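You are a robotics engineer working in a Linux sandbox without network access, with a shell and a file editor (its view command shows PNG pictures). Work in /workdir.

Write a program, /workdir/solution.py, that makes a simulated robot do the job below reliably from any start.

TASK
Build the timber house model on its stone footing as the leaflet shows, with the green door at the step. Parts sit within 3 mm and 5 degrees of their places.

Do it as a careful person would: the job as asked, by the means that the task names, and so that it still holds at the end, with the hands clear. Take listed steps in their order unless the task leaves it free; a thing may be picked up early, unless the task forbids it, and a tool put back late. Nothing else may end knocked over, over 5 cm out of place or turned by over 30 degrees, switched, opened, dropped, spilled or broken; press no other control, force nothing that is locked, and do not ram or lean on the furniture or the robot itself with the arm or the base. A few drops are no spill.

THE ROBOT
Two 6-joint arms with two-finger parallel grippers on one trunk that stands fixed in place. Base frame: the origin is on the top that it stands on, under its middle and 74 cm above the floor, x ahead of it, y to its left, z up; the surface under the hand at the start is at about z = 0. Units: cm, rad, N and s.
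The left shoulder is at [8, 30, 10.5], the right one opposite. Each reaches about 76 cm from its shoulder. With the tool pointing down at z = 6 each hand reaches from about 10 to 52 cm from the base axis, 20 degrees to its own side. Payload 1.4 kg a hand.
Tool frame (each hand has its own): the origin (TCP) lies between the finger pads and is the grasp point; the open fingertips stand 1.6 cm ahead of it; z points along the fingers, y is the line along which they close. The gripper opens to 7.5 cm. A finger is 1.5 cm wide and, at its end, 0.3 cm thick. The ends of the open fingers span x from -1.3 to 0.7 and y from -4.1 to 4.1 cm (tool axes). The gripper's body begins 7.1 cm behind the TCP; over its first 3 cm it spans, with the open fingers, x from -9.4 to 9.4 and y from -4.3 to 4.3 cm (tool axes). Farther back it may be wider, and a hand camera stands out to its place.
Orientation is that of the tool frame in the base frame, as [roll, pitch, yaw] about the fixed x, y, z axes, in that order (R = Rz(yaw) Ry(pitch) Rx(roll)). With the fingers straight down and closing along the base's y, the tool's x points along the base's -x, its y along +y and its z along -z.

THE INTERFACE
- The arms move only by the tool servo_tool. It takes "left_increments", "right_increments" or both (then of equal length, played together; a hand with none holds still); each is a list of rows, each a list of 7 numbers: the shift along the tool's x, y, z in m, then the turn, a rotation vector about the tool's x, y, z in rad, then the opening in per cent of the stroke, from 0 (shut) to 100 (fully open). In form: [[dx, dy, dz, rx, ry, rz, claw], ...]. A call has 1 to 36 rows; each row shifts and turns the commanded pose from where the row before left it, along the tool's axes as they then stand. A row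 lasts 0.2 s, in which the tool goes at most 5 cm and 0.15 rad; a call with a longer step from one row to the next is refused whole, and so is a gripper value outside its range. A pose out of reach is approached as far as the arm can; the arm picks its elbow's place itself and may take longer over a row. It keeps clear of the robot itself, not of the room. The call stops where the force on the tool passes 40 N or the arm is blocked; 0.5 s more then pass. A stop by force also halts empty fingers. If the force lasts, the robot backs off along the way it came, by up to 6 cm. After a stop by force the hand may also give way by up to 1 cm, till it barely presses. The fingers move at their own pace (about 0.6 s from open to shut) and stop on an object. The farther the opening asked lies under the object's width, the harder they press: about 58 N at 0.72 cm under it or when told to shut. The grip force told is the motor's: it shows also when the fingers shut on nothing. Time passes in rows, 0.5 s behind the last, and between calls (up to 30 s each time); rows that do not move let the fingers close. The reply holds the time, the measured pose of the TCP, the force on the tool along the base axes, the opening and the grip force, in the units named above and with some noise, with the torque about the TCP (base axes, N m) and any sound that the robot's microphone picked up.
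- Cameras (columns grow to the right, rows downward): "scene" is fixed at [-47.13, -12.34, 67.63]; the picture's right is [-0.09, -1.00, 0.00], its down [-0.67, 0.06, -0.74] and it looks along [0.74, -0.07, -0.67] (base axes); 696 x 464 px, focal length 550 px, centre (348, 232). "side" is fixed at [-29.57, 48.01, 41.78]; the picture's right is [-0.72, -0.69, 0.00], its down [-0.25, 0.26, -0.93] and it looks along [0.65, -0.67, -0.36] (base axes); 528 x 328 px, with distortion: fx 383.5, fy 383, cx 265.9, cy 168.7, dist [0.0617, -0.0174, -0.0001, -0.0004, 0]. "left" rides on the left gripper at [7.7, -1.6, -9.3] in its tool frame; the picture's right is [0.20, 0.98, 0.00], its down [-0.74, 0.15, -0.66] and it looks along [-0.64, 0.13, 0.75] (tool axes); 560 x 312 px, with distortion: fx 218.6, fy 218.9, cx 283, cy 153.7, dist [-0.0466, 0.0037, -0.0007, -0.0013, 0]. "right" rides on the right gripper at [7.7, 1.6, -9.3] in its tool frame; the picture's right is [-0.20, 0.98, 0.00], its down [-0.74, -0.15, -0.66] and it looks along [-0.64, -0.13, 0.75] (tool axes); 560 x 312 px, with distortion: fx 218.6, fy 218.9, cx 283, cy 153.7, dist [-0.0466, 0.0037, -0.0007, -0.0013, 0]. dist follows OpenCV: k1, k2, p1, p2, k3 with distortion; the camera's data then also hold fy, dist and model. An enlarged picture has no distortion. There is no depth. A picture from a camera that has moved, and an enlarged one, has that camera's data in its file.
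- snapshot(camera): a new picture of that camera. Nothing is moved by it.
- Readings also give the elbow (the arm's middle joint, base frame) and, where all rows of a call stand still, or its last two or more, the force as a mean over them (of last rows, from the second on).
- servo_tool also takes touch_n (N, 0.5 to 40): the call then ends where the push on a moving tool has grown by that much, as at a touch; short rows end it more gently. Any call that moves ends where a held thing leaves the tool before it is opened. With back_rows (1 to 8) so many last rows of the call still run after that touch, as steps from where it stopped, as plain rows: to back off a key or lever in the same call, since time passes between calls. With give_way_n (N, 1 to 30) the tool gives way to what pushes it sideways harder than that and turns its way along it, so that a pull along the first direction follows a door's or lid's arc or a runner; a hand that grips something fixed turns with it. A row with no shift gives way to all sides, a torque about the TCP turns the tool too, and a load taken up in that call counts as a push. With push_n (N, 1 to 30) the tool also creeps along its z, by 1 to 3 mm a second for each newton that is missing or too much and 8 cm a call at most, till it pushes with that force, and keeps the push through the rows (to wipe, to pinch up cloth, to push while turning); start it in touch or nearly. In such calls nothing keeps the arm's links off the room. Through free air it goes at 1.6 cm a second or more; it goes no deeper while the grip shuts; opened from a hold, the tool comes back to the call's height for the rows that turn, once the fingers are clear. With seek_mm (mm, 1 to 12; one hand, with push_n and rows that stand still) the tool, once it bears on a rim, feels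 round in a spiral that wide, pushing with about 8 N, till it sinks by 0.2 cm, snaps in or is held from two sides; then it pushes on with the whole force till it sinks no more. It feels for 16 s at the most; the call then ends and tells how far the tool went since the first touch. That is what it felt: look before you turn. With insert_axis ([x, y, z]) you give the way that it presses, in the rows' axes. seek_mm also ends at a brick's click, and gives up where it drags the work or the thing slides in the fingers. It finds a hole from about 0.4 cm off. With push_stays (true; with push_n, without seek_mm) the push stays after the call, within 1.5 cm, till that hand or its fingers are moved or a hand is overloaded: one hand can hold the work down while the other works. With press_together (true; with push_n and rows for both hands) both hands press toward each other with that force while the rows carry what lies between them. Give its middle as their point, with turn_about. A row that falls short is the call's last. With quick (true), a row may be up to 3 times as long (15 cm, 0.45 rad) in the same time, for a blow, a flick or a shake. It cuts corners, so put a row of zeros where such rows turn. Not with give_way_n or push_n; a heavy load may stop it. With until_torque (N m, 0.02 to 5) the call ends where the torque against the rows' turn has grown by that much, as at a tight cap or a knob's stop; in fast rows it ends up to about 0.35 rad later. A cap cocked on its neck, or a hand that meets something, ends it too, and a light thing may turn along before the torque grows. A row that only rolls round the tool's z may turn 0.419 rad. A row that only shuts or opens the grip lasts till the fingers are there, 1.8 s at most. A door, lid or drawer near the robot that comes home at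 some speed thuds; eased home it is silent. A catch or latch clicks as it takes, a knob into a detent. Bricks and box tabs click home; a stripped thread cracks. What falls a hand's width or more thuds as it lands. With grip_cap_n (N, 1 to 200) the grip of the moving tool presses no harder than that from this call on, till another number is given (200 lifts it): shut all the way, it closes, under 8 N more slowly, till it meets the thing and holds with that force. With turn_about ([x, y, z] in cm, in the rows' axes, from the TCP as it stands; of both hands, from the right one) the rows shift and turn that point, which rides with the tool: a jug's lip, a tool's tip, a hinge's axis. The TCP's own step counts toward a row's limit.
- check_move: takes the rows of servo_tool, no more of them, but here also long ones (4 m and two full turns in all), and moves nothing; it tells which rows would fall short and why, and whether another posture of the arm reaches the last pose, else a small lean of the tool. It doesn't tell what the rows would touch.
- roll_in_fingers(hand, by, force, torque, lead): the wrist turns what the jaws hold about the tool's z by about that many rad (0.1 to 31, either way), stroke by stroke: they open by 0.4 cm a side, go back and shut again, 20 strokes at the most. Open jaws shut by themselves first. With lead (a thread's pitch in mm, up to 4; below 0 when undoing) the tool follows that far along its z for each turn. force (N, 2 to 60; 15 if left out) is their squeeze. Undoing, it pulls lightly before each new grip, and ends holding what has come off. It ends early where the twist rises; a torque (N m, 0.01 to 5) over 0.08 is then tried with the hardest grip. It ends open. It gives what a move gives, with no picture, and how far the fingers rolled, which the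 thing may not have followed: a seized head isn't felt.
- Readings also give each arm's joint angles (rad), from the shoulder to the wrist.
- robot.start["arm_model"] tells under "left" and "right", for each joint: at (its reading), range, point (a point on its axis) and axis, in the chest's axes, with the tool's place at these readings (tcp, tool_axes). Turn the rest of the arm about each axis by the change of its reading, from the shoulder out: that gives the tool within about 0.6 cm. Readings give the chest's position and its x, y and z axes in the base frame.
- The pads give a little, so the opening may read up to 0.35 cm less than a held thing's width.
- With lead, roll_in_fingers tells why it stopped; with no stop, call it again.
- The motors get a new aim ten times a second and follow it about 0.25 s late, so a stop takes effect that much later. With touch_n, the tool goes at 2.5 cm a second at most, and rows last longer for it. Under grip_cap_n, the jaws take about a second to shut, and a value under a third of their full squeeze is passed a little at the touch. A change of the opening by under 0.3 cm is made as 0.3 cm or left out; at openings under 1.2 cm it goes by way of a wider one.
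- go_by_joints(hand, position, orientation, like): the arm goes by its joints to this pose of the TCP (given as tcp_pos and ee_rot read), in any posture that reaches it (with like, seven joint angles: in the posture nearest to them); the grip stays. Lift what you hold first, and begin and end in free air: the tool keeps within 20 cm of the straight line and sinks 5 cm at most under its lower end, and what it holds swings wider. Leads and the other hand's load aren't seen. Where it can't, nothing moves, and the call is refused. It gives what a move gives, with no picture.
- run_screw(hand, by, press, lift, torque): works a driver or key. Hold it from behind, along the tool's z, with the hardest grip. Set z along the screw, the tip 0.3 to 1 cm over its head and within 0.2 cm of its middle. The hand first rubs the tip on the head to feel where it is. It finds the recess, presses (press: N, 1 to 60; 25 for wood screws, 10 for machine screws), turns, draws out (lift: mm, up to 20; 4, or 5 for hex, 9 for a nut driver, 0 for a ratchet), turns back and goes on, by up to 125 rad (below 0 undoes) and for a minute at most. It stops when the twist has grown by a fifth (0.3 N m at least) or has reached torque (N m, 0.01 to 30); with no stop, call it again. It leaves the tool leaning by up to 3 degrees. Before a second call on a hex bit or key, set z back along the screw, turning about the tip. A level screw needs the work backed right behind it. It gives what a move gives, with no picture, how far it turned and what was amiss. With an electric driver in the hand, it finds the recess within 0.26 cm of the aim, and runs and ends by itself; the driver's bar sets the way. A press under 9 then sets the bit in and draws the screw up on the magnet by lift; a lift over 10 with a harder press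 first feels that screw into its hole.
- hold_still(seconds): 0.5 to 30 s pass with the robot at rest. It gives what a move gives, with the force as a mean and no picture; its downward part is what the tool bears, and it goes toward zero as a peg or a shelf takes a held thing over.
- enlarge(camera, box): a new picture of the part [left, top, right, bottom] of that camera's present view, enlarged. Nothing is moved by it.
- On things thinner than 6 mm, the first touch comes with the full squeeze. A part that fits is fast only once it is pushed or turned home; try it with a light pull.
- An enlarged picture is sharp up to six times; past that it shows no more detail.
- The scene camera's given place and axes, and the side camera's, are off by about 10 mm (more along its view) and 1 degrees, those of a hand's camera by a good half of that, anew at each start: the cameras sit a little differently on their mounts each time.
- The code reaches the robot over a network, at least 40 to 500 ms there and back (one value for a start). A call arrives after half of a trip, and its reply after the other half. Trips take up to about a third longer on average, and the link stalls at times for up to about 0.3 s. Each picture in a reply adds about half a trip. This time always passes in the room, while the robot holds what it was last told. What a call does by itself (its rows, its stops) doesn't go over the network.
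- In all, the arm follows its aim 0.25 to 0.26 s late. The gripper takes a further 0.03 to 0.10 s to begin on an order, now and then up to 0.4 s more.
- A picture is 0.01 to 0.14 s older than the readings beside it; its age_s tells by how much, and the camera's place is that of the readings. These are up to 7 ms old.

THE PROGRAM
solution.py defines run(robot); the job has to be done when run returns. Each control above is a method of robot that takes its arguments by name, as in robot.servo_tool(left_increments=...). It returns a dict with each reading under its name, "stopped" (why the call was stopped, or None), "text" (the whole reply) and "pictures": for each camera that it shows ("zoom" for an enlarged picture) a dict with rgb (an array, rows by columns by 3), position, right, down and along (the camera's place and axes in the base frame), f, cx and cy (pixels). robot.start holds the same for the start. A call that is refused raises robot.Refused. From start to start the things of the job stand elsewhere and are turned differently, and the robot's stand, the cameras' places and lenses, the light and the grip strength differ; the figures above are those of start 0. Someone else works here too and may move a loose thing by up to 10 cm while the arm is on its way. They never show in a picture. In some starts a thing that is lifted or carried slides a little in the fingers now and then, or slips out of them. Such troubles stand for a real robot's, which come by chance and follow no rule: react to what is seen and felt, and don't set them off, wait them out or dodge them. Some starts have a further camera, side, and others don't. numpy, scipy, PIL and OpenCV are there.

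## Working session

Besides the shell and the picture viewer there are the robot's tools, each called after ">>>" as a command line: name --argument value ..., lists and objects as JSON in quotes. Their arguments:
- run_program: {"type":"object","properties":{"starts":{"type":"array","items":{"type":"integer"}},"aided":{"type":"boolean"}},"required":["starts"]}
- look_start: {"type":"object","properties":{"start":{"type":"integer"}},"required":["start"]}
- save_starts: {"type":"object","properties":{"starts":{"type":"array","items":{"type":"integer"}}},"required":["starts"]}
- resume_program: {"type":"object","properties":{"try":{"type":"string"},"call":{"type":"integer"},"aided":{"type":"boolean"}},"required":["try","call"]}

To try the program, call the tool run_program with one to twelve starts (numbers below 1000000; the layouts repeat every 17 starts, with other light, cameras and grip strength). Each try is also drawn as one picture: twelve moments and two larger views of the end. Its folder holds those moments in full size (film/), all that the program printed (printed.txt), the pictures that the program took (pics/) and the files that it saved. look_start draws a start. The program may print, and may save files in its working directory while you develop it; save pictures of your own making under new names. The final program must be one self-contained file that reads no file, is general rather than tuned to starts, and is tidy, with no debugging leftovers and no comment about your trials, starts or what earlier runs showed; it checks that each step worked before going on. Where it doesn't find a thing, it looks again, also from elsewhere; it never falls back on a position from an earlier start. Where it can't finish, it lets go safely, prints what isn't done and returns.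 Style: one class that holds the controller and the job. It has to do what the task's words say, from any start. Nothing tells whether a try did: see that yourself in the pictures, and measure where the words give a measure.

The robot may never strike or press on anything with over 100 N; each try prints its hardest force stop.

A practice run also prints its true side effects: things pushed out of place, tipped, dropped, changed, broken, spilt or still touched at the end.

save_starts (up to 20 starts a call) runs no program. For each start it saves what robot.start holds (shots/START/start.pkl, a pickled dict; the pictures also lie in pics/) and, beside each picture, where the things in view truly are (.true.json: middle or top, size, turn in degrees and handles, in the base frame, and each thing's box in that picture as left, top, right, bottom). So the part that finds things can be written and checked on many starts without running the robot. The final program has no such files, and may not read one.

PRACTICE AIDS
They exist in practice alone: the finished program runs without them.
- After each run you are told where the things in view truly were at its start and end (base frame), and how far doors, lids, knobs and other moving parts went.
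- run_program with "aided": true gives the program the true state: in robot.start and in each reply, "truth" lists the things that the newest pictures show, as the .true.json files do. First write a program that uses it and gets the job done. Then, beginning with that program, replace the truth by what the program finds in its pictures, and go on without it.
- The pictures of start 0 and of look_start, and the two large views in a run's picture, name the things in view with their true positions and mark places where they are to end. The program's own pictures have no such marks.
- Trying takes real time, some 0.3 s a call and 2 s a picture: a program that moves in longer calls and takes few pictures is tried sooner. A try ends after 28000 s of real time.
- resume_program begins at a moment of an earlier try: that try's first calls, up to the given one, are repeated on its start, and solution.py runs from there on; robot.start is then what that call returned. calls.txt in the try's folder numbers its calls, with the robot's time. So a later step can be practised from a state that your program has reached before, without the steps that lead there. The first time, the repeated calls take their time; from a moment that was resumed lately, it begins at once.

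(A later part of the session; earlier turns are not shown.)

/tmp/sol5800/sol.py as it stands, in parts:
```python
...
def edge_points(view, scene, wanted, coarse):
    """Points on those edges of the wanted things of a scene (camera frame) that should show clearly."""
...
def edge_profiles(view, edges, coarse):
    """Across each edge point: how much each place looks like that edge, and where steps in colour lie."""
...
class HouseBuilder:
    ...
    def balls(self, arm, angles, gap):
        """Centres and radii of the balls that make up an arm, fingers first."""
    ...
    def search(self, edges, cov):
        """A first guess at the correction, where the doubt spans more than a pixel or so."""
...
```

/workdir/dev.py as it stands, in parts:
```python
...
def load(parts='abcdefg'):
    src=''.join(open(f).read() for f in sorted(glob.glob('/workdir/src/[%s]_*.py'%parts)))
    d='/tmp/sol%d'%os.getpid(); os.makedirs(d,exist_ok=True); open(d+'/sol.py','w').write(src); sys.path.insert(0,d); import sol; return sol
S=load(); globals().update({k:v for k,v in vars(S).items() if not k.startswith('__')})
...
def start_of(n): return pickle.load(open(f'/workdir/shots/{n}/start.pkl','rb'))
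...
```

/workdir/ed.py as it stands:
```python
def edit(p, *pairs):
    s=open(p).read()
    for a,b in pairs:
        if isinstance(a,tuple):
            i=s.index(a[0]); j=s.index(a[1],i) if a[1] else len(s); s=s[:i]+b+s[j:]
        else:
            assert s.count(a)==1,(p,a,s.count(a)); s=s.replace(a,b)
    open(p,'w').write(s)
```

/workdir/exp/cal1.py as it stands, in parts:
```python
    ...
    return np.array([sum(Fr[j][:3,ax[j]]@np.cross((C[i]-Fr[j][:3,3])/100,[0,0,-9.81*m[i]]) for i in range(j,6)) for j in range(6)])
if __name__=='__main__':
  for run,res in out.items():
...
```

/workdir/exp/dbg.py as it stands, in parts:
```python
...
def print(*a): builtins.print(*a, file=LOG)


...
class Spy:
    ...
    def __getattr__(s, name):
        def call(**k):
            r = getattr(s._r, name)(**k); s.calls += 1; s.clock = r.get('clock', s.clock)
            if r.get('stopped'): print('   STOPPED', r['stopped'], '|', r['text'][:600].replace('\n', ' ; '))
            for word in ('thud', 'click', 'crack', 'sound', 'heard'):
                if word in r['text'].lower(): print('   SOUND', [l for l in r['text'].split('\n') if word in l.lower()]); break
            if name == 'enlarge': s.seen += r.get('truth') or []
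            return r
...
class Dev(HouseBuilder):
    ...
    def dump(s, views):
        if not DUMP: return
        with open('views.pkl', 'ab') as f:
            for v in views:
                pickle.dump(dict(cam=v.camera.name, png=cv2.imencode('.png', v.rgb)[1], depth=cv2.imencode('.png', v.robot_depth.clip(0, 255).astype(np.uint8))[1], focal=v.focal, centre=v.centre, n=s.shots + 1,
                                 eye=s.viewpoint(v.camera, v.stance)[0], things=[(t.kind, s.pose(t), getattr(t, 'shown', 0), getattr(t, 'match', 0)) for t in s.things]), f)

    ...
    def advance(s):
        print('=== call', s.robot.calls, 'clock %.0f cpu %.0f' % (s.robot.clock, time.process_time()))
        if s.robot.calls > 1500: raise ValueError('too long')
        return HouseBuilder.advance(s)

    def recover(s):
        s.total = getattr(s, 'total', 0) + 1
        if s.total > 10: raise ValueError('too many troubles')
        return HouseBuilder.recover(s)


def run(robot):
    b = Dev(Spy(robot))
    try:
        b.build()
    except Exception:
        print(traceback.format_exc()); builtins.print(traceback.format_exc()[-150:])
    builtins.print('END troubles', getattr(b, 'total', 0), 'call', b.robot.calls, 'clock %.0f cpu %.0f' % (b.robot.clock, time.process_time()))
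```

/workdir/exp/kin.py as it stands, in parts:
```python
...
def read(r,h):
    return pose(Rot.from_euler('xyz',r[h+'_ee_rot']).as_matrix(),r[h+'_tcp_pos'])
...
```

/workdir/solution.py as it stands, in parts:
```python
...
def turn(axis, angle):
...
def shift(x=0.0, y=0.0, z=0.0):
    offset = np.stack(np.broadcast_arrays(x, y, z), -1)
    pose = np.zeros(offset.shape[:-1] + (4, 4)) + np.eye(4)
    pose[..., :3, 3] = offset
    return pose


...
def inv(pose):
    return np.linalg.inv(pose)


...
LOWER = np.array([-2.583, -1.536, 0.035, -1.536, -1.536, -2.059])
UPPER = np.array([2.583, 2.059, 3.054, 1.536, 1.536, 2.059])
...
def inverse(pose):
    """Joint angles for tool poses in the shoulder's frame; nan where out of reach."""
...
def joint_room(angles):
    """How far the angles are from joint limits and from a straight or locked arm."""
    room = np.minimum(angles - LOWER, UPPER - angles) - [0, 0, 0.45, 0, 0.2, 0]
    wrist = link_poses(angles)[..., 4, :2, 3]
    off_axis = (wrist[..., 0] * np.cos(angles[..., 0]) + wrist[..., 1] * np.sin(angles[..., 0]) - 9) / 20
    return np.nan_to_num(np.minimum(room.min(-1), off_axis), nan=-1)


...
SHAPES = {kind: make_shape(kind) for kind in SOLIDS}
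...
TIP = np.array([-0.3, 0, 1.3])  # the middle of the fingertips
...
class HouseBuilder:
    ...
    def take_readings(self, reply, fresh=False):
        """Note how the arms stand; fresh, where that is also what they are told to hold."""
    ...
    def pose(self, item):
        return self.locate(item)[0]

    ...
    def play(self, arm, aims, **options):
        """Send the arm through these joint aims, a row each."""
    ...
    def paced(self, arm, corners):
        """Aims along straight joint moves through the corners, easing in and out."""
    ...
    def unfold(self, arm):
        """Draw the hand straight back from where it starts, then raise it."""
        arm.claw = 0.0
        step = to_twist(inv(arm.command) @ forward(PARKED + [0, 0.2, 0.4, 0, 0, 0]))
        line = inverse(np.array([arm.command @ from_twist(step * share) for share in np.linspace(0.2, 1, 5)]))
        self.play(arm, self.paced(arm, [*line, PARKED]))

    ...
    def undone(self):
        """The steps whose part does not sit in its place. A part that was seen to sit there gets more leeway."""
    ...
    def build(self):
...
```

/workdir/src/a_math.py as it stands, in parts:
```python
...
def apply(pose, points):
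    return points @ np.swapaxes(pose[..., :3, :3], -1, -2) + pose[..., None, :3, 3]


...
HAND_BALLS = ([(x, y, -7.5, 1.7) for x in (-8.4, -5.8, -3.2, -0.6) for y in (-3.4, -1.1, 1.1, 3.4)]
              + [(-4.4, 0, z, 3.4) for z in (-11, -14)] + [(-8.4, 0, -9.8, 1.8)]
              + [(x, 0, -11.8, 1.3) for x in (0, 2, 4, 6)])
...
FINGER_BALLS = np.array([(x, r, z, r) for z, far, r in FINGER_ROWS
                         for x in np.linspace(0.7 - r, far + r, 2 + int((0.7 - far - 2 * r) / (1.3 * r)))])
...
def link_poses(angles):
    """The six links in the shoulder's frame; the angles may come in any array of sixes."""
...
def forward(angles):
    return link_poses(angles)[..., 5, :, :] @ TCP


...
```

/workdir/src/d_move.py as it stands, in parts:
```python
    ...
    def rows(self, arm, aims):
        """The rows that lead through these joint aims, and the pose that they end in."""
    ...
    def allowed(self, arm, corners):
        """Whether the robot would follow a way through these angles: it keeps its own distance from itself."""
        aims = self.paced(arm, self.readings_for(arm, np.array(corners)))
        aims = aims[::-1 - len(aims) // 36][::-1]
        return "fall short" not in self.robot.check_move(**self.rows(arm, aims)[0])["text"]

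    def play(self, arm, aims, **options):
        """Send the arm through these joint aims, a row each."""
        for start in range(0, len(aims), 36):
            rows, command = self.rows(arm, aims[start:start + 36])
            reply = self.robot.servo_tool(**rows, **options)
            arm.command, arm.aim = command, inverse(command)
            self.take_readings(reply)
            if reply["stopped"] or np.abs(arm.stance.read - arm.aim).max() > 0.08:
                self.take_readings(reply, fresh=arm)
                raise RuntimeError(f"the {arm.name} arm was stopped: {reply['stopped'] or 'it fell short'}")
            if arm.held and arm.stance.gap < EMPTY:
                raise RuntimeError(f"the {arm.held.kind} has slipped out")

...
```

```bash
cd /workdir
cat > /tmp/e3.py <<'E'
from ed import edit
edit('src/d_move.py',
 ("""        return "fall short" not in self.robot.check_move(**self.rows(arm, aims)[0])["text"]
""","""        return "fall short" not in self.robot.check_move(**self.rows(arm, aims)[0])["text"]
"""),
 ("                self.take_readings(reply, fresh=arm)\n", "                print('   short', arm.stance.read, arm.aim, reply['text'][:80])  # DEBUG\n                self.take_readings(reply, fresh=arm)\n"))
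edit('exp/dbg.py',
 ("            if name == 'enlarge':", "            if name == 'check_move' and 'short' in r['text']: print('   CHECK', len(list(k.values())[0]), r['text'][:230])\n            if name == 'enlarge':"),
 ("        if s.robot.calls > 1500", "        s.dump_state()\n        if s.robot.calls > 2500"),
 ("        s.total = getattr", "        s.dump_state()\n        s.total = getattr"),
 (("def run(robot):", None), '''    def dump_state(s):
        class P(pickle.Pickler):
            def persistent_id(p, o):
                for k, v in SHARED.items():
                    if o is v: return k
        with open('st_%d.pkl' % s.robot.calls, 'wb') as f: P(f).dump({k: v for k, v in vars(s).items() if k != 'robot' and not callable(v)})

    def load_state(s, path):
        class U(pickle.Unpickler):
            def persistent_load(p, k): return SHARED[k]
        old = U(open(path, 'rb')).load(); vars(s).update(old); s.total = 0


SHARED = {**SHAPES, **{k: globals()[k] for k in ('ON_TABLE', 'IN_SLOT', 'IN_HAND', 'SLID', 'SET_DOWN', 'FALLING')}}
RESUME, Scenario = None, Dev


def run(robot):
    if RESUME:
        b = Scenario.__new__(Scenario); b.robot = Spy(robot); b.robot.calls = RESUME[1]
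        b.load_state('/workdir/runs/%s/st_%d.pkl' % RESUME); b.survey = lambda: getattr(b, 'patch', int)()
    else: b = Scenario(Spy(robot))
    try:
        b.build()
    except Exception:
        print(traceback.format_exc()); builtins.print(traceback.format_exc()[-150:])
    builtins.print('END troubles', getattr(b, 'total', 0), 'call', b.robot.calls, 'clock %.0f cpu %.0f' % (b.robot.clock, time.process_time()))
'''))
edit('exp/dbg.py', ("\n\n    def dump_state", "\n    def dump_state"))
E
python3 /tmp/e3.py; cat > mk <<'E'
#!/bin/bash
cd /workdir; cat src/*.py exp/dbg.py > solution.py; [ -n "$1" ] && cat exp/$1.py >> solution.py; python3 -m pyflakes solution.py 2>/dev/null; python3 -c "import ast;ast.parse(open('solution.py').read())"
E
cat > exp/scn.py <<'E'
DUMP = False
class Scenario(Dev):
    def choose(s, things, place):
        if len(s.undone()) < 15 or getattr(s, 'total', 0) > 2: raise ValueError('enough')
        return Dev.choose(s, [min(things, key=lambda t: np.hypot(*(s.pose(t)[:2, 3] - [6, 30])))], place)
E
./mk scn
```

```text
(no output)
```

>>> run_program --starts '[11]' --aided true

```text
start 11: the program ran to its end; ended at 273 s after 136 calls; force stops 0; side effects: none; picture: runs/023_start11/film.png
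truly, at the start (base frame, cm): stone footing middle [39.2, 13.1, 1.3], turned -100.0 degrees; corner post middle [19.1, 17.6, 4.9], turned -65.0 degrees; corner post middle [21.0, 26.0, 4.9], turned -19.0 degrees; corner post middle [25.7, 30.3, 4.9], turned -64.0 degrees; corner post middle [12.8, 35.6, 4.9], turned 0.0 degrees; window wall middle [38.3, 38.4, 3.9], turned -8.0 degrees; end wall middle [37.5, 32.9, 3.9], turned -8.0 degrees; end wall middle [39.1, 43.8, 3.9], turned -8.0 degrees; door wall middle [39.9, 49.3, 3.9], turned -8.0 degrees; wall plate middle [17.6, -8.0, 0.5], turned -97.0 degrees; wall plate middle [24.7, -13.7, 0.5], turned -90.0 degrees; gable middle [38.9, -1.2, 2.3], turned -91.0 degrees; gable middle [37.5, -6.3, 2.3], turned -105.0 degrees; ridge beam middle [28.8, -12.7, 2.6], turned -89.0 degrees; roof middle [48.5, -24.0, 3.2], turned -80.0 degrees; chimney middle [36.2, -27.2, 1.5], turned -60.0 degrees
truly, at the end (base frame, cm): stone footing middle [39.2, 13.1, 1.3], turned -100.0 degrees; corner post middle [19.1, 17.6, 4.9], turned -65.0 degrees; corner post middle [21.0, 26.0, 4.9], turned -19.0 degrees; corner post middle [25.7, 30.3, 4.9], turned -64.0 degrees; corner post middle [12.8, 35.6, 4.9], turned 0.0 degrees; window wall middle [38.3, 38.4, 3.9], turned -8.0 degrees; end wall middle [37.5, 32.9, 3.9], turned -8.0 degrees; end wall middle [39.1, 43.8, 3.9], turned -8.0 degrees; door wall middle [39.9, 49.3, 3.9], turned -8.0 degrees; wall plate middle [17.6, -8.0, 0.5], turned -97.0 degrees; wall plate middle [24.7, -13.7, 0.5], turned -90.0 degrees; gable middle [38.9, -1.2, 2.3], turned -91.0 degrees; gable middle [37.5, -6.3, 2.3], turned -105.0 degrees; ridge beam middle [28.8, -12.7, 2.6], turned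 -89.0 degrees; roof middle [48.5, -24.0, 3.2], turned -80.0 degrees; chimney middle [36.2, -27.2, 1.5], turned -60.0 degrees
 'total', 0) > 2: raise ValueError('enough')
                                                           ^^^^^^^^^^^^^^^^^^^^^^^^^^
ValueError: enough

END troubles 3 call 136 clock 273 cpu 136
```

```bash
cd /workdir && sed -n '/FOUND/,$p' runs/023_start11/log.txt | cut -c1-300 | head -30; cat runs/022_*/grooves.txt | awk '{q=($4<2)?"G":"P"; b=int(($6+0.3)*10); h[q" "b]++} END{for(k in h) print k,h[k]}' | sort -k1,1 -k2,2n | awk '{printf "%s %.1f:%d  ",$1,$2/10-0.3,$3} END{print ""}'; grep -h -c TURNED runs/022_*/log.txt;  grep -h "grooves" runs/022_*/log.txt | tr -d '\n' | tr -s ' '
```

```text
FOUND [('footing', [39.0, 13.8]), ('roof', [48.5, -23.3]), ('ridge beam', [28.8, -12.1]), ('plate', [17.6, -7.5]), ('plate', [24.7, -13.1]), ('leaflet', [60.2, 10.2]), ('rack', [38.4, 41.7]), ('end wall', [37.2, 33.6]), ('window wall', [38.0, 39.0]), ('end wall', [38.8, 44.4]), ('door wall', [39.5, 
=== call 110 clock 238 cpu 129
PLAN 15 post pick left 4.6 [12.6 36.1  0. ] direct
      [d7 c118] err [-0.   -0.17 -0.  ] yaw 0 tilt 0.0/0
   hover 24.1 0.91
      [d8 c119] err [ 0.01 -0.16 -0.  ] yaw 0 tilt 0.0/0
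   hover 28.4 0.93
      steered 0.4 [ -5. -21.  -9.  -6.  14.  16.]
      [d9 c126] err [ 0.01 -0.16 -0.  ] yaw -0 tilt 0.0/0
   hover 27.9 0.95
   short [ 1.09 -0.54  2.25  1.49  0.1  -0.46] [ 1.13 -0.45  2.31  1.51  0.05 -0.53] clock: 259.3
left_tcp_pos: [13.07, 35.63, 12.16]
left_ee_rot: [-3.072, -0.096, -
TROUBLE the left arm was stopped: it fell short
=== call 130 clock 263 cpu 130
PLAN 15 post pick left 2.2 [12.7 36.2  0. ] direct
   CHECK 7 left hand would fall short: row 3 (row 3: the arm would meet the robot's body; short by 1.4 cm and 0.087 rad; no clear posture reaches the last pose from here; it does with the tool turned by [0.0, 0.506, -0.14] rad about the base
TROUBLE the left arm has no free way
=== call 133 clock 266 cpu 131
PLAN 15 post pick left -0.3 [12.7 36.2  0. ] direct
   CHECK 7 left hand would fall short: row 3 (row 3: the arm would meet the robot's body; short by 1.4 cm and 0.087 rad; no clear posture reaches the last pose from here; it does with the tool turned by [0.0, 0.506, -0.14] rad about the base
TROUBLE the left arm has no free way
=== call 136 clock 273 cpu 136
Traceback (most recent call last):
  File "solution.py", line 2019, in run
    b.build()
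    ~~~~~~~^^
  File "solution.py", line 1867, in build
    if not self.advance():
           ~~~~~~~~~~~~^^
G -0.1:3  G 0.3:1  G 0.4:3  G 0.5:13  G 0.6:22  G 0.7:45  G 0.8:48  G 0.9:103  G 1.0:145  G 1.1:118  G 1.2:82  G 1.3:71  G 1.4:79  G 1.5:60  G 1.6:55  G 1.7:10  G 1.8:7  G 1.9:1  P -0.3:133  P -0.2:159  P -0.1:355  P 0.0:314  P 0.1:82  P 1.0:1  
0
0
0
0
 grooves [0.7 1.51] grooves [1.93 0. ] grooves [1.93 0.9 ] grooves [1.31 1.37] grooves [0.97 0. ] grooves [1.58 0.75] grooves [1.99 0. ] grooves [1.99 0.98] grooves [0.93 0.86] grooves [1.81 0.48] grooves [2.27 1.34] grooves [1.85 0. ] grooves [2.8 0. ] grooves [2.8 0.98] grooves [1.46 1.19] grooves [0.66 1.62] grooves [1.81 0.51] grooves [1.81 1.51] grooves [1.83 0. ] grooves [2.81 0. ] grooves [3. 0.] grooves [1.96 0. ] grooves [2.45 0.84] grooves [1.75 0. ] grooves [1.75 0.97] grooves [0.82 1.4 ] grooves [0. 1.99] grooves [1. 1.99]
```

```bash
cd /workdir && cat > exp/e11.py <<'E'

import pickle
def run(robot):
    b = HouseBuilder(robot)
    for arm in b.arms: b.unfold(arm)
    rng = np.random.default_rng(1); out = []
    def ask(arm, way, gap):
        arm.claw = gap / 0.075
        pre = np.linspace(arm.aim, way[0], 6)[1:-1]
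        try: t = robot.check_move(**b.rows(arm, np.vstack([pre, way]))[0])['text']
        except Exception as e: t = 'REF ' + str(e)
        return t
    arm = b.arms[0]; n = 0
    while n < 220:
        az = rng.uniform(-0.8, 0.8); z = rng.uniform(3, 14); tilt = rng.uniform(-0.3, 0.9); roll = rng.uniform(-2, 2); side = rng.uniform(-0.7, 0.7)
        r = np.linspace(17, 4.6, 32)
        P = turn(2, az) @ shift(r, 0, z - 10.5) @ turn(0, side) @ turn(1, np.pi + tilt) @ turn(2, roll) @ shift(*-TIP)
        q = inverse(P); ok = np.minimum.accumulate(np.nan_to_num(np.minimum(q - LOWER, UPPER - q).min(1), nan=-1)) > 0.01
        if ok.sum() < 20: continue
        gap = rng.choice([0, 3.8]); n += 1
        out.append(('own', None, q[ok], gap, ask(arm, q[ok], gap)))
    # the hands near each other
    other = b.arms[1]; other.claw = 85.
    H = shift(28, 0, 30) @ turn(2, 1.0) @ turn(1, 1.75) @ turn(2, 1.5) @ shift(*-TIP)
    b.play(other, b.paced(other, [inverse(inv(other.shoulder) @ H)])); n = 0
    while n < 160:
        at = (H @ [*(TIP + rng.uniform([-7, -5, -2], [7, 5, 4])), 1])[:3]
        R = turn(2, rng.uniform(-3.2, 3.2)) @ turn(1, np.pi - rng.uniform(0, 1.2)) @ turn(2, rng.uniform(-3.2, 3.2))
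        P = shift(*at) @ R @ shift(z=np.linspace(-12.4, 0, 32)) @ shift(*-TIP)
        q = inverse(inv(arm.shoulder) @ P)
        if joint_room(q).min() < 0.02: continue
        n += 1; out.append(('hands', other.aim, q, 2.6, ask(arm, q, 2.6)))
    pickle.dump(out, open('cm.pkl', 'wb'))
E
cat src/*.py exp/e11.py > solution.py
```

```text
(no output)
```

>>> run_program --starts '[11]'

```text
start 11: the program ran to its end; ended at 62 s after 383 calls; force stops 0; side effects: none; picture: runs/024_start11/film.png
truly, at the start (base frame, cm): stone footing middle [39.2, 13.1, 1.3], turned -100.0 degrees; corner post middle [19.1, 17.6, 4.9], turned -65.0 degrees; corner post middle [21.0, 26.0, 4.9], turned -19.0 degrees; corner post middle [25.7, 30.3, 4.9], turned -64.0 degrees; corner post middle [12.8, 35.6, 4.9], turned 0.0 degrees; window wall middle [38.3, 38.4, 3.9], turned -8.0 degrees; end wall middle [37.5, 32.9, 3.9], turned -8.0 degrees; end wall middle [39.1, 43.8, 3.9], turned -8.0 degrees; door wall middle [39.9, 49.3, 3.9], turned -8.0 degrees; wall plate middle [17.6, -8.0, 0.5], turned -97.0 degrees; wall plate middle [24.7, -13.7, 0.5], turned -90.0 degrees; gable middle [38.9, -1.2, 2.3], turned -91.0 degrees; gable middle [37.5, -6.3, 2.3], turned -105.0 degrees; ridge beam middle [28.8, -12.7, 2.6], turned -89.0 degrees; roof middle [48.5, -24.0, 3.2], turned -80.0 degrees; chimney middle [36.2, -27.2, 1.5], turned -60.0 degrees
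truly, at the end (base frame, cm): stone footing middle [39.2, 13.1, 1.3], turned -100.0 degrees; corner post middle [19.1, 17.6, 4.9], turned -65.0 degrees; corner post middle [21.0, 26.0, 4.9], turned -19.0 degrees; corner post middle [25.7, 30.3, 4.9], turned -64.0 degrees; corner post middle [12.8, 35.6, 4.9], turned 0.0 degrees; window wall middle [38.3, 38.4, 3.9], turned -8.0 degrees; end wall middle [37.5, 32.9, 3.9], turned -8.0 degrees; end wall middle [39.1, 43.8, 3.9], turned -8.0 degrees; door wall middle [39.9, 49.3, 3.9], turned -8.0 degrees; wall plate middle [17.6, -8.0, 0.5], turned -97.0 degrees; wall plate middle [24.7, -13.7, 0.5], turned -90.0 degrees; gable middle [38.9, -1.2, 2.3], turned -91.0 degrees; gable middle [37.5, -6.3, 2.3], turned -105.0 degrees; ridge beam middle [28.8, -12.7, 2.6], turned -89.0 degrees; roof middle [48.5, -24.0, 3.2], turned -80.0 degrees; chimney middle [36.2, -27.2, 1.5], turned -60.0 degrees
```

```bash
cd /workdir && cat > /tmp/c1.py <<'E'
from dev import *
import re,collections
out=pickle.load(open('runs/024_start11/cm.pkl','rb'))
b=HouseBuilder(Record(start=start_of(11))); arm,other=b.arms
for a in b.arms: a.errors[:]=0
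nF=2*len(FINGER_BALLS)
print(collections.Counter((o[0],(re.search(r'row (\d+): ([^;(]*)',o[4]) or [0,0,o[4][:20]])[2]) for o in out))
G={'tip':[i for i in range(nF) if FINGER_BALLS[i%(nF//2),2]>-1],'fing':[i for i in range(nF) if FINGER_BALLS[i%(nF//2),2]<=-1],'lens':[nF],'hand':list(range(nF+1,nF+1+len(HAND_BALLS)))}
for mode in('own','hands'):
  rows=[];fine=[]
  for nm,oq,way,gap,t in out:
    if nm!=mode: continue
    c,r=b.balls(arm,way,gap); m=re.search(r'row (\d+): ([^;]*);',t)
    def d(k):
        B=np.column_stack([c[k,-8:],r[-8:]]) if nm=='own' else np.column_stack(b.balls(other,oq,6.4))
        D=cdist(c[k],B[:,:3])-B[:,3]-r[:,None]
        return [D[g].min() for g in G.values()],c[k]
    if m and 'meet' in m.group(2):
        k=int(m.group(1))-5
        if k>0: rows.append((*d(k)[0],gap))
    elif not m: fine.append((*d(len(way)-1)[0],gap))
  rows=np.array(rows); print(mode,len(rows),'tip fing lens hand'); A=rows[np.argsort(rows[:,:4].min(1))]
  print(A[::max(1,len(A)//22)].round(1).tolist()); print('min',rows.min(0)); print('fine min',np.array(fine).min(0) if fine else '')
E
./py /tmp/c1.py
```

```text
Counter({('own', "the arm would meet the robot's body"): 187, ('hands', 'every row is in reac'): 160, ('own', 'every row is in reac'): 33})
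own 183 tip fing lens hand
[[-1.6, -1.9, 5.8, 0.7, 3.8], [2.9, 3.2, -1.5, 2.7, 3.8], [2.4, 2.5, -1.4, 2.5, 3.8], [3.0, 2.8, -1.3, 1.1, 0.0], [4.2, 5.0, -1.1, 2.6, 3.8], [2.5, 3.2, -1.0, 2.5, 3.8], [1.1, 2.3, -1.0, 2.6, 0.0], [0.1, -0.9, 2.6, 0.3, 3.8], [6.6, 4.5, -0.8, 0.5, 3.8], [6.4, 5.5, -0.7, 3.2, 0.0], [4.4, 1.2, 5.6, -0.6, 0.0], [-0.4, -0.5, 3.9, 1.2, 3.8], [-0.0, -0.4, 4.5, 1.5, 3.8], [9.4, 7.5, -0.3, 2.0, 0.0], [1.3, -0.2, 7.0, -0.1, 0.0], [4.9, 1.4, 1.8, -0.0, 0.0], [0.5, 0.0, 6.6, 0.7, 0.0], [4.3, 1.6, 3.4, 0.1, 0.0], [2.6, 0.9, 2.3, 0.2, 0.0], [0.7, 0.3, 7.7, 0.6, 0.0], [0.4, 0.5, 5.1, 2.0, 0.0], [0.8, 0.5, 1.3, 1.5, 0.0], [0.7, 1.5, 2.1, 3.3, 0.0]]
min [-1.57 -1.86 -1.72 -0.88  0.  ]
fine min [-1.58 -1.57 -0.91  0.3   0.  ]
hands 0 tip fing lens handTraceback (most recent call last):
  File "/tmp/c1.py", line 22, in <module>
    rows=np.array(rows); print(mode,len(rows),'tip fing lens hand'); A=rows[np.argsort(rows[:,:4].min(1))]
                                                                                       ~~~~^^^^^^
IndexError: too many indices for array: array is 1-dimensional, but 2 were indexed
```

```bash
cd /workdir && cat > /tmp/c3.py <<'E'
from dev import *
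import re
from scipy.optimize import least_squares
out=pickle.load(open('runs/024_start11/cm.pkl','rb'))
Q=[];GP=[];F=[]
for nm,oq,way,gap,t in out:
    if nm!='own': continue
    m=re.search(r'row (\d+): ([^;]*);',t)
    if m:
        k=int(m.group(1))-5
        if k>0: Q.append((way[k]+way[k-1])/2); GP.append(gap)
    else: F.append(way[-1])
Q=np.array(Q);GP=np.array(GP); L=link_poses(Q); T=inv(L[:,0])@forward(Q)
def seg(P,a,b):
    d=b-a; s=np.clip((P-a)@d/(d@d+1e-9),0,1); return np.linalg.norm(P-a-s[...,None]*d,axis=-1)
# spheres in the tool frame against a capsule on link 0
best=None; rng=np.random.default_rng(0)
def res(p,show=False):
    a,b=np.array([p[0],0,p[1]]),np.array([p[2],0,p[3]]); S=p[4:].reshape(-1,4)
    C=np.vstack([S[:,:3],S[:,:3]*[1,-1,1]]); D=seg(apply(T,C),a,b)-np.r_[S[:,3],S[:,3]]
    if show: print(np.bincount(D.argmin(1)%len(S)))
    return np.r_[D.min(1),0.02*(p-p0)]
for i in range(30):
    p0=np.r_[0,-8,1,0,[0,1,0,5],[-3,2,-4,5],[7.7,0,-9.3,5],[-7,2,-8,6],[-1,2,-8,6],[4,0,-11,5]]+rng.normal(size=28)*.8
    r=least_squares(res,p0,loss='soft_l1',f_scale=.2)
    if best is None or r.cost<best.cost: best=r
p=best.x; print(p[:4],p[4:].reshape(-1,4)); e=res(p,True)[:len(Q)]; print(e.std(),np.abs(e).max(),[e[GP==g].mean() for g in(0,3.8)])
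tip=apply(T,TIP[None])[:,0]; k=np.argsort(np.hypot(tip[:,0],tip[:,1]))[:14]
for i in k: print('tip r %.1f z %.1f'%(np.hypot(*tip[i,:2]),tip[i,2]+10.5),'dir',T[i,:3,2],'x',T[i,:3,0],GP[i])
E
./py /tmp/c3.py
```

```text
[ 0.5  -7.98  3.11  1.44] [[ -0.18   0.06  -1.08   4.95]
 [ -2.76   2.06  -3.61   3.24]
 [  7.15   2.    -7.01   4.26]
 [ -7.45   1.18  -8.83   6.21]
 [ -1.24   1.71  -8.57   5.98]
 [  7.01   3.62 -14.54   6.82]]
[63  5 51  0 61  3]
0.6058970602966325 2.537593400107446 [np.float64(0.11953915919684135), np.float64(0.0022934617949652474)]
tip r 4.8 z 3.4 dir [-0.61  0.03 -0.79] x [-0.66 -0.57  0.49] 0.0
tip r 5.2 z 4.4 dir [-0.66 -0.09 -0.75] x [-0.61 -0.52  0.6 ] 0.0
tip r 5.2 z 4.0 dir [-0.63 -0.32 -0.71] x [-0.49  0.87  0.04] 3.8
tip r 5.2 z 5.6 dir [-0.64 -0.01 -0.77] x [-0.68 -0.45  0.57] 0.0
tip r 5.2 z 3.6 dir [-0.6  -0.21 -0.77] x [-0.37  0.93  0.03] 0.0
tip r 5.6 z 5.7 dir [-0.58  0.08 -0.81] x [-0.63  0.59  0.51] 0.0
tip r 5.6 z 3.4 dir [-0.51  0.34 -0.79] x [-0.7  -0.7   0.14] 0.0
tip r 5.6 z 6.2 dir [-0.52  0.13 -0.84] x [-0.36 -0.93  0.08] 3.8
tip r 5.6 z 4.3 dir [-0.61 -0.03 -0.79] x [-0.76 -0.28  0.59] 0.0
tip r 5.6 z 3.6 dir [-0.58 -0.21 -0.79] x [-0.64  0.71  0.28] 3.8
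tip r 5.6 z 3.5 dir [-0.7  -0.01 -0.71] x [-0.68 -0.3   0.67] 3.8
tip r 6.0 z 5.5 dir [-0.46  0.01 -0.89] x [-0.39  0.9   0.21] 3.8
tip r 6.0 z 5.4 dir [-0.49  0.35 -0.8 ] x [-0.71 -0.69  0.13] 3.8
tip r 6.0 z 4.7 dir [-0.38 -0.1  -0.92] x [-0.33  0.94  0.03] 3.8
```

```bash
cd /workdir && grep -A1 "doubt.*leaflet" runs/022_start17/log.txt | head -12 | cut -c1-100; cat > /tmp/v1.py <<'E'
from dev import *
def views(run):
    with open(f'runs/{run}/views.pkl','rb') as f:
        while True:
            try: e=pickle.load(f)
            except EOFError: return
            e['run']=run; yield e
def view(e):
    d=cv2.imdecode(e['depth'],0).astype(np.float32); d[d>254]=1e3
    return Record(rgb=cv2.imdecode(e['png'],1),robot_depth=d,focal=e['focal'],centre=e['centre'])
def overlay(e,sc=1.4,gamma=.7):
    v=view(e); scene=[(SHAPES[k],inv(e['eye'])@P) for k,P,*_ in e['things']]
    im=cv2.resize((255*(v.rgb[...,::-1]/255.)**gamma).astype(np.uint8),None,fx=sc,fy=sc,interpolation=cv2.INTER_CUBIC)
    ed=edge_points(v,scene,range(len(scene)),1)
    if len(ed.points)>1:
        lk,pl=edge_profiles(v,ed,1); s=(lk*np.exp(-.5*(pl/1.1)**2)).max(1)
        for u,g in zip(ed.pixels,s): cv2.circle(im,tuple(((u+.5)*sc*8-4).astype(int)),8,(0,255,0) if g>.35 else (0,255,255) if g>.12 else (255,0,255),-1,cv2.LINE_AA,3)
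    return im[:int(312*sc),:int(560*sc)] if im.shape[1]>=int(560*sc) else np.pad(im,((0,0),(0,int(560*sc)-im.shape[1]),(0,0)))[:int(312*sc)]
def grid(ims,path):
    ims=ims+[0*ims[0]]*(len(ims)%2); cv2.imwrite(path,np.vstack([np.hstack(ims[k:k+2]) for k in range(0,len(ims),2)]))
if __name__=='__main__':
    want=[a.split(':') for a in sys.argv[1:]]; ims=[]
    for run,n,cam in want: ims+=[overlay(e) for e in views(run) if e['n']==int(n) and e['cam']==cam][:1]
    grid(ims,'v/a.png')
E
grep -A3 "doubt.*'roof'" runs/022_start17/log.txt | grep -E "doubt|\[d[0-9]+ c" | head -8 | cut -c1-80; grep -A3 "doubt.*'chimney'" runs/022_start14/log.txt | grep -E "doubt|\[d[0-9]+ c" | head -6| cut -c1-80;  grep -A3 "doubt.*'window wall'" runs/022_start17/log.txt | grep -E "doubt|\[d[0-9]+ c" | head -8| cut -c1-80
```

```text
   doubt [('leaflet', 8, -0.0)]
      [d87 c473] err [ 0.07  0.   -0.  ] yaw -0 tilt 0.1/0
--
   doubt [('leaflet', 11, 0.03), ('window wall', 61, 0.67)]
      [d100] err [ 0.06 -0.03  0.03] yaw -0 tilt 0.2/0
--
   doubt [('leaflet', 10, -0.01), ('window wall', 58, 0.64)]
      [d102] err [ 0.02 -0.04 -0.  ] yaw -0 tilt 0.3/0
--
   doubt [('leaflet', 7, -0.06), ('window wall', 39, 0.65)]
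      [d104] err [ 0.02 -0.02 -0.06] yaw -0 tilt 0.2/0
--
   doubt [('roof', 82, 0.55)]
      [d216 c1120] 
   doubt [('roof', 73, 0.64)]
      [d218 c1126] 
   doubt [('roof', 72, 0.65)]
      [d220 c1131] 
   doubt [('roof', 81, 0.69)]
      [d229 c1175] 
   doubt [('chimney', 11, 0.69)]
      [d203 c1096] 
   doubt [('chimney', 10, 0.65)]
      [d205 c1102] 
   doubt [('chimney', 17, 0.65)]
      [d207 c1105] 
   doubt [('rack', 24, 0.14), ('window wall', 41, 0.69)]
      [d92 c504] 
   doubt [('window wall', 65, 0.68)]
      [d96 c526] 
   doubt [('leaflet', 11, 0.03), ('window wall', 61, 0.67)]
      [d101 c545] 
   doubt [('leaflet', 10, -0.01), ('window wall', 58, 0.64)]
      [d103 c549] 
```

```bash
cd /workdir && ./py /tmp/v1.py 022_start17:101:right 022_start17:101:left 022_start2:117:left 022_start17:216:right 022_start17:229:right 022_start14:207:left
```

```text
(no output)
```

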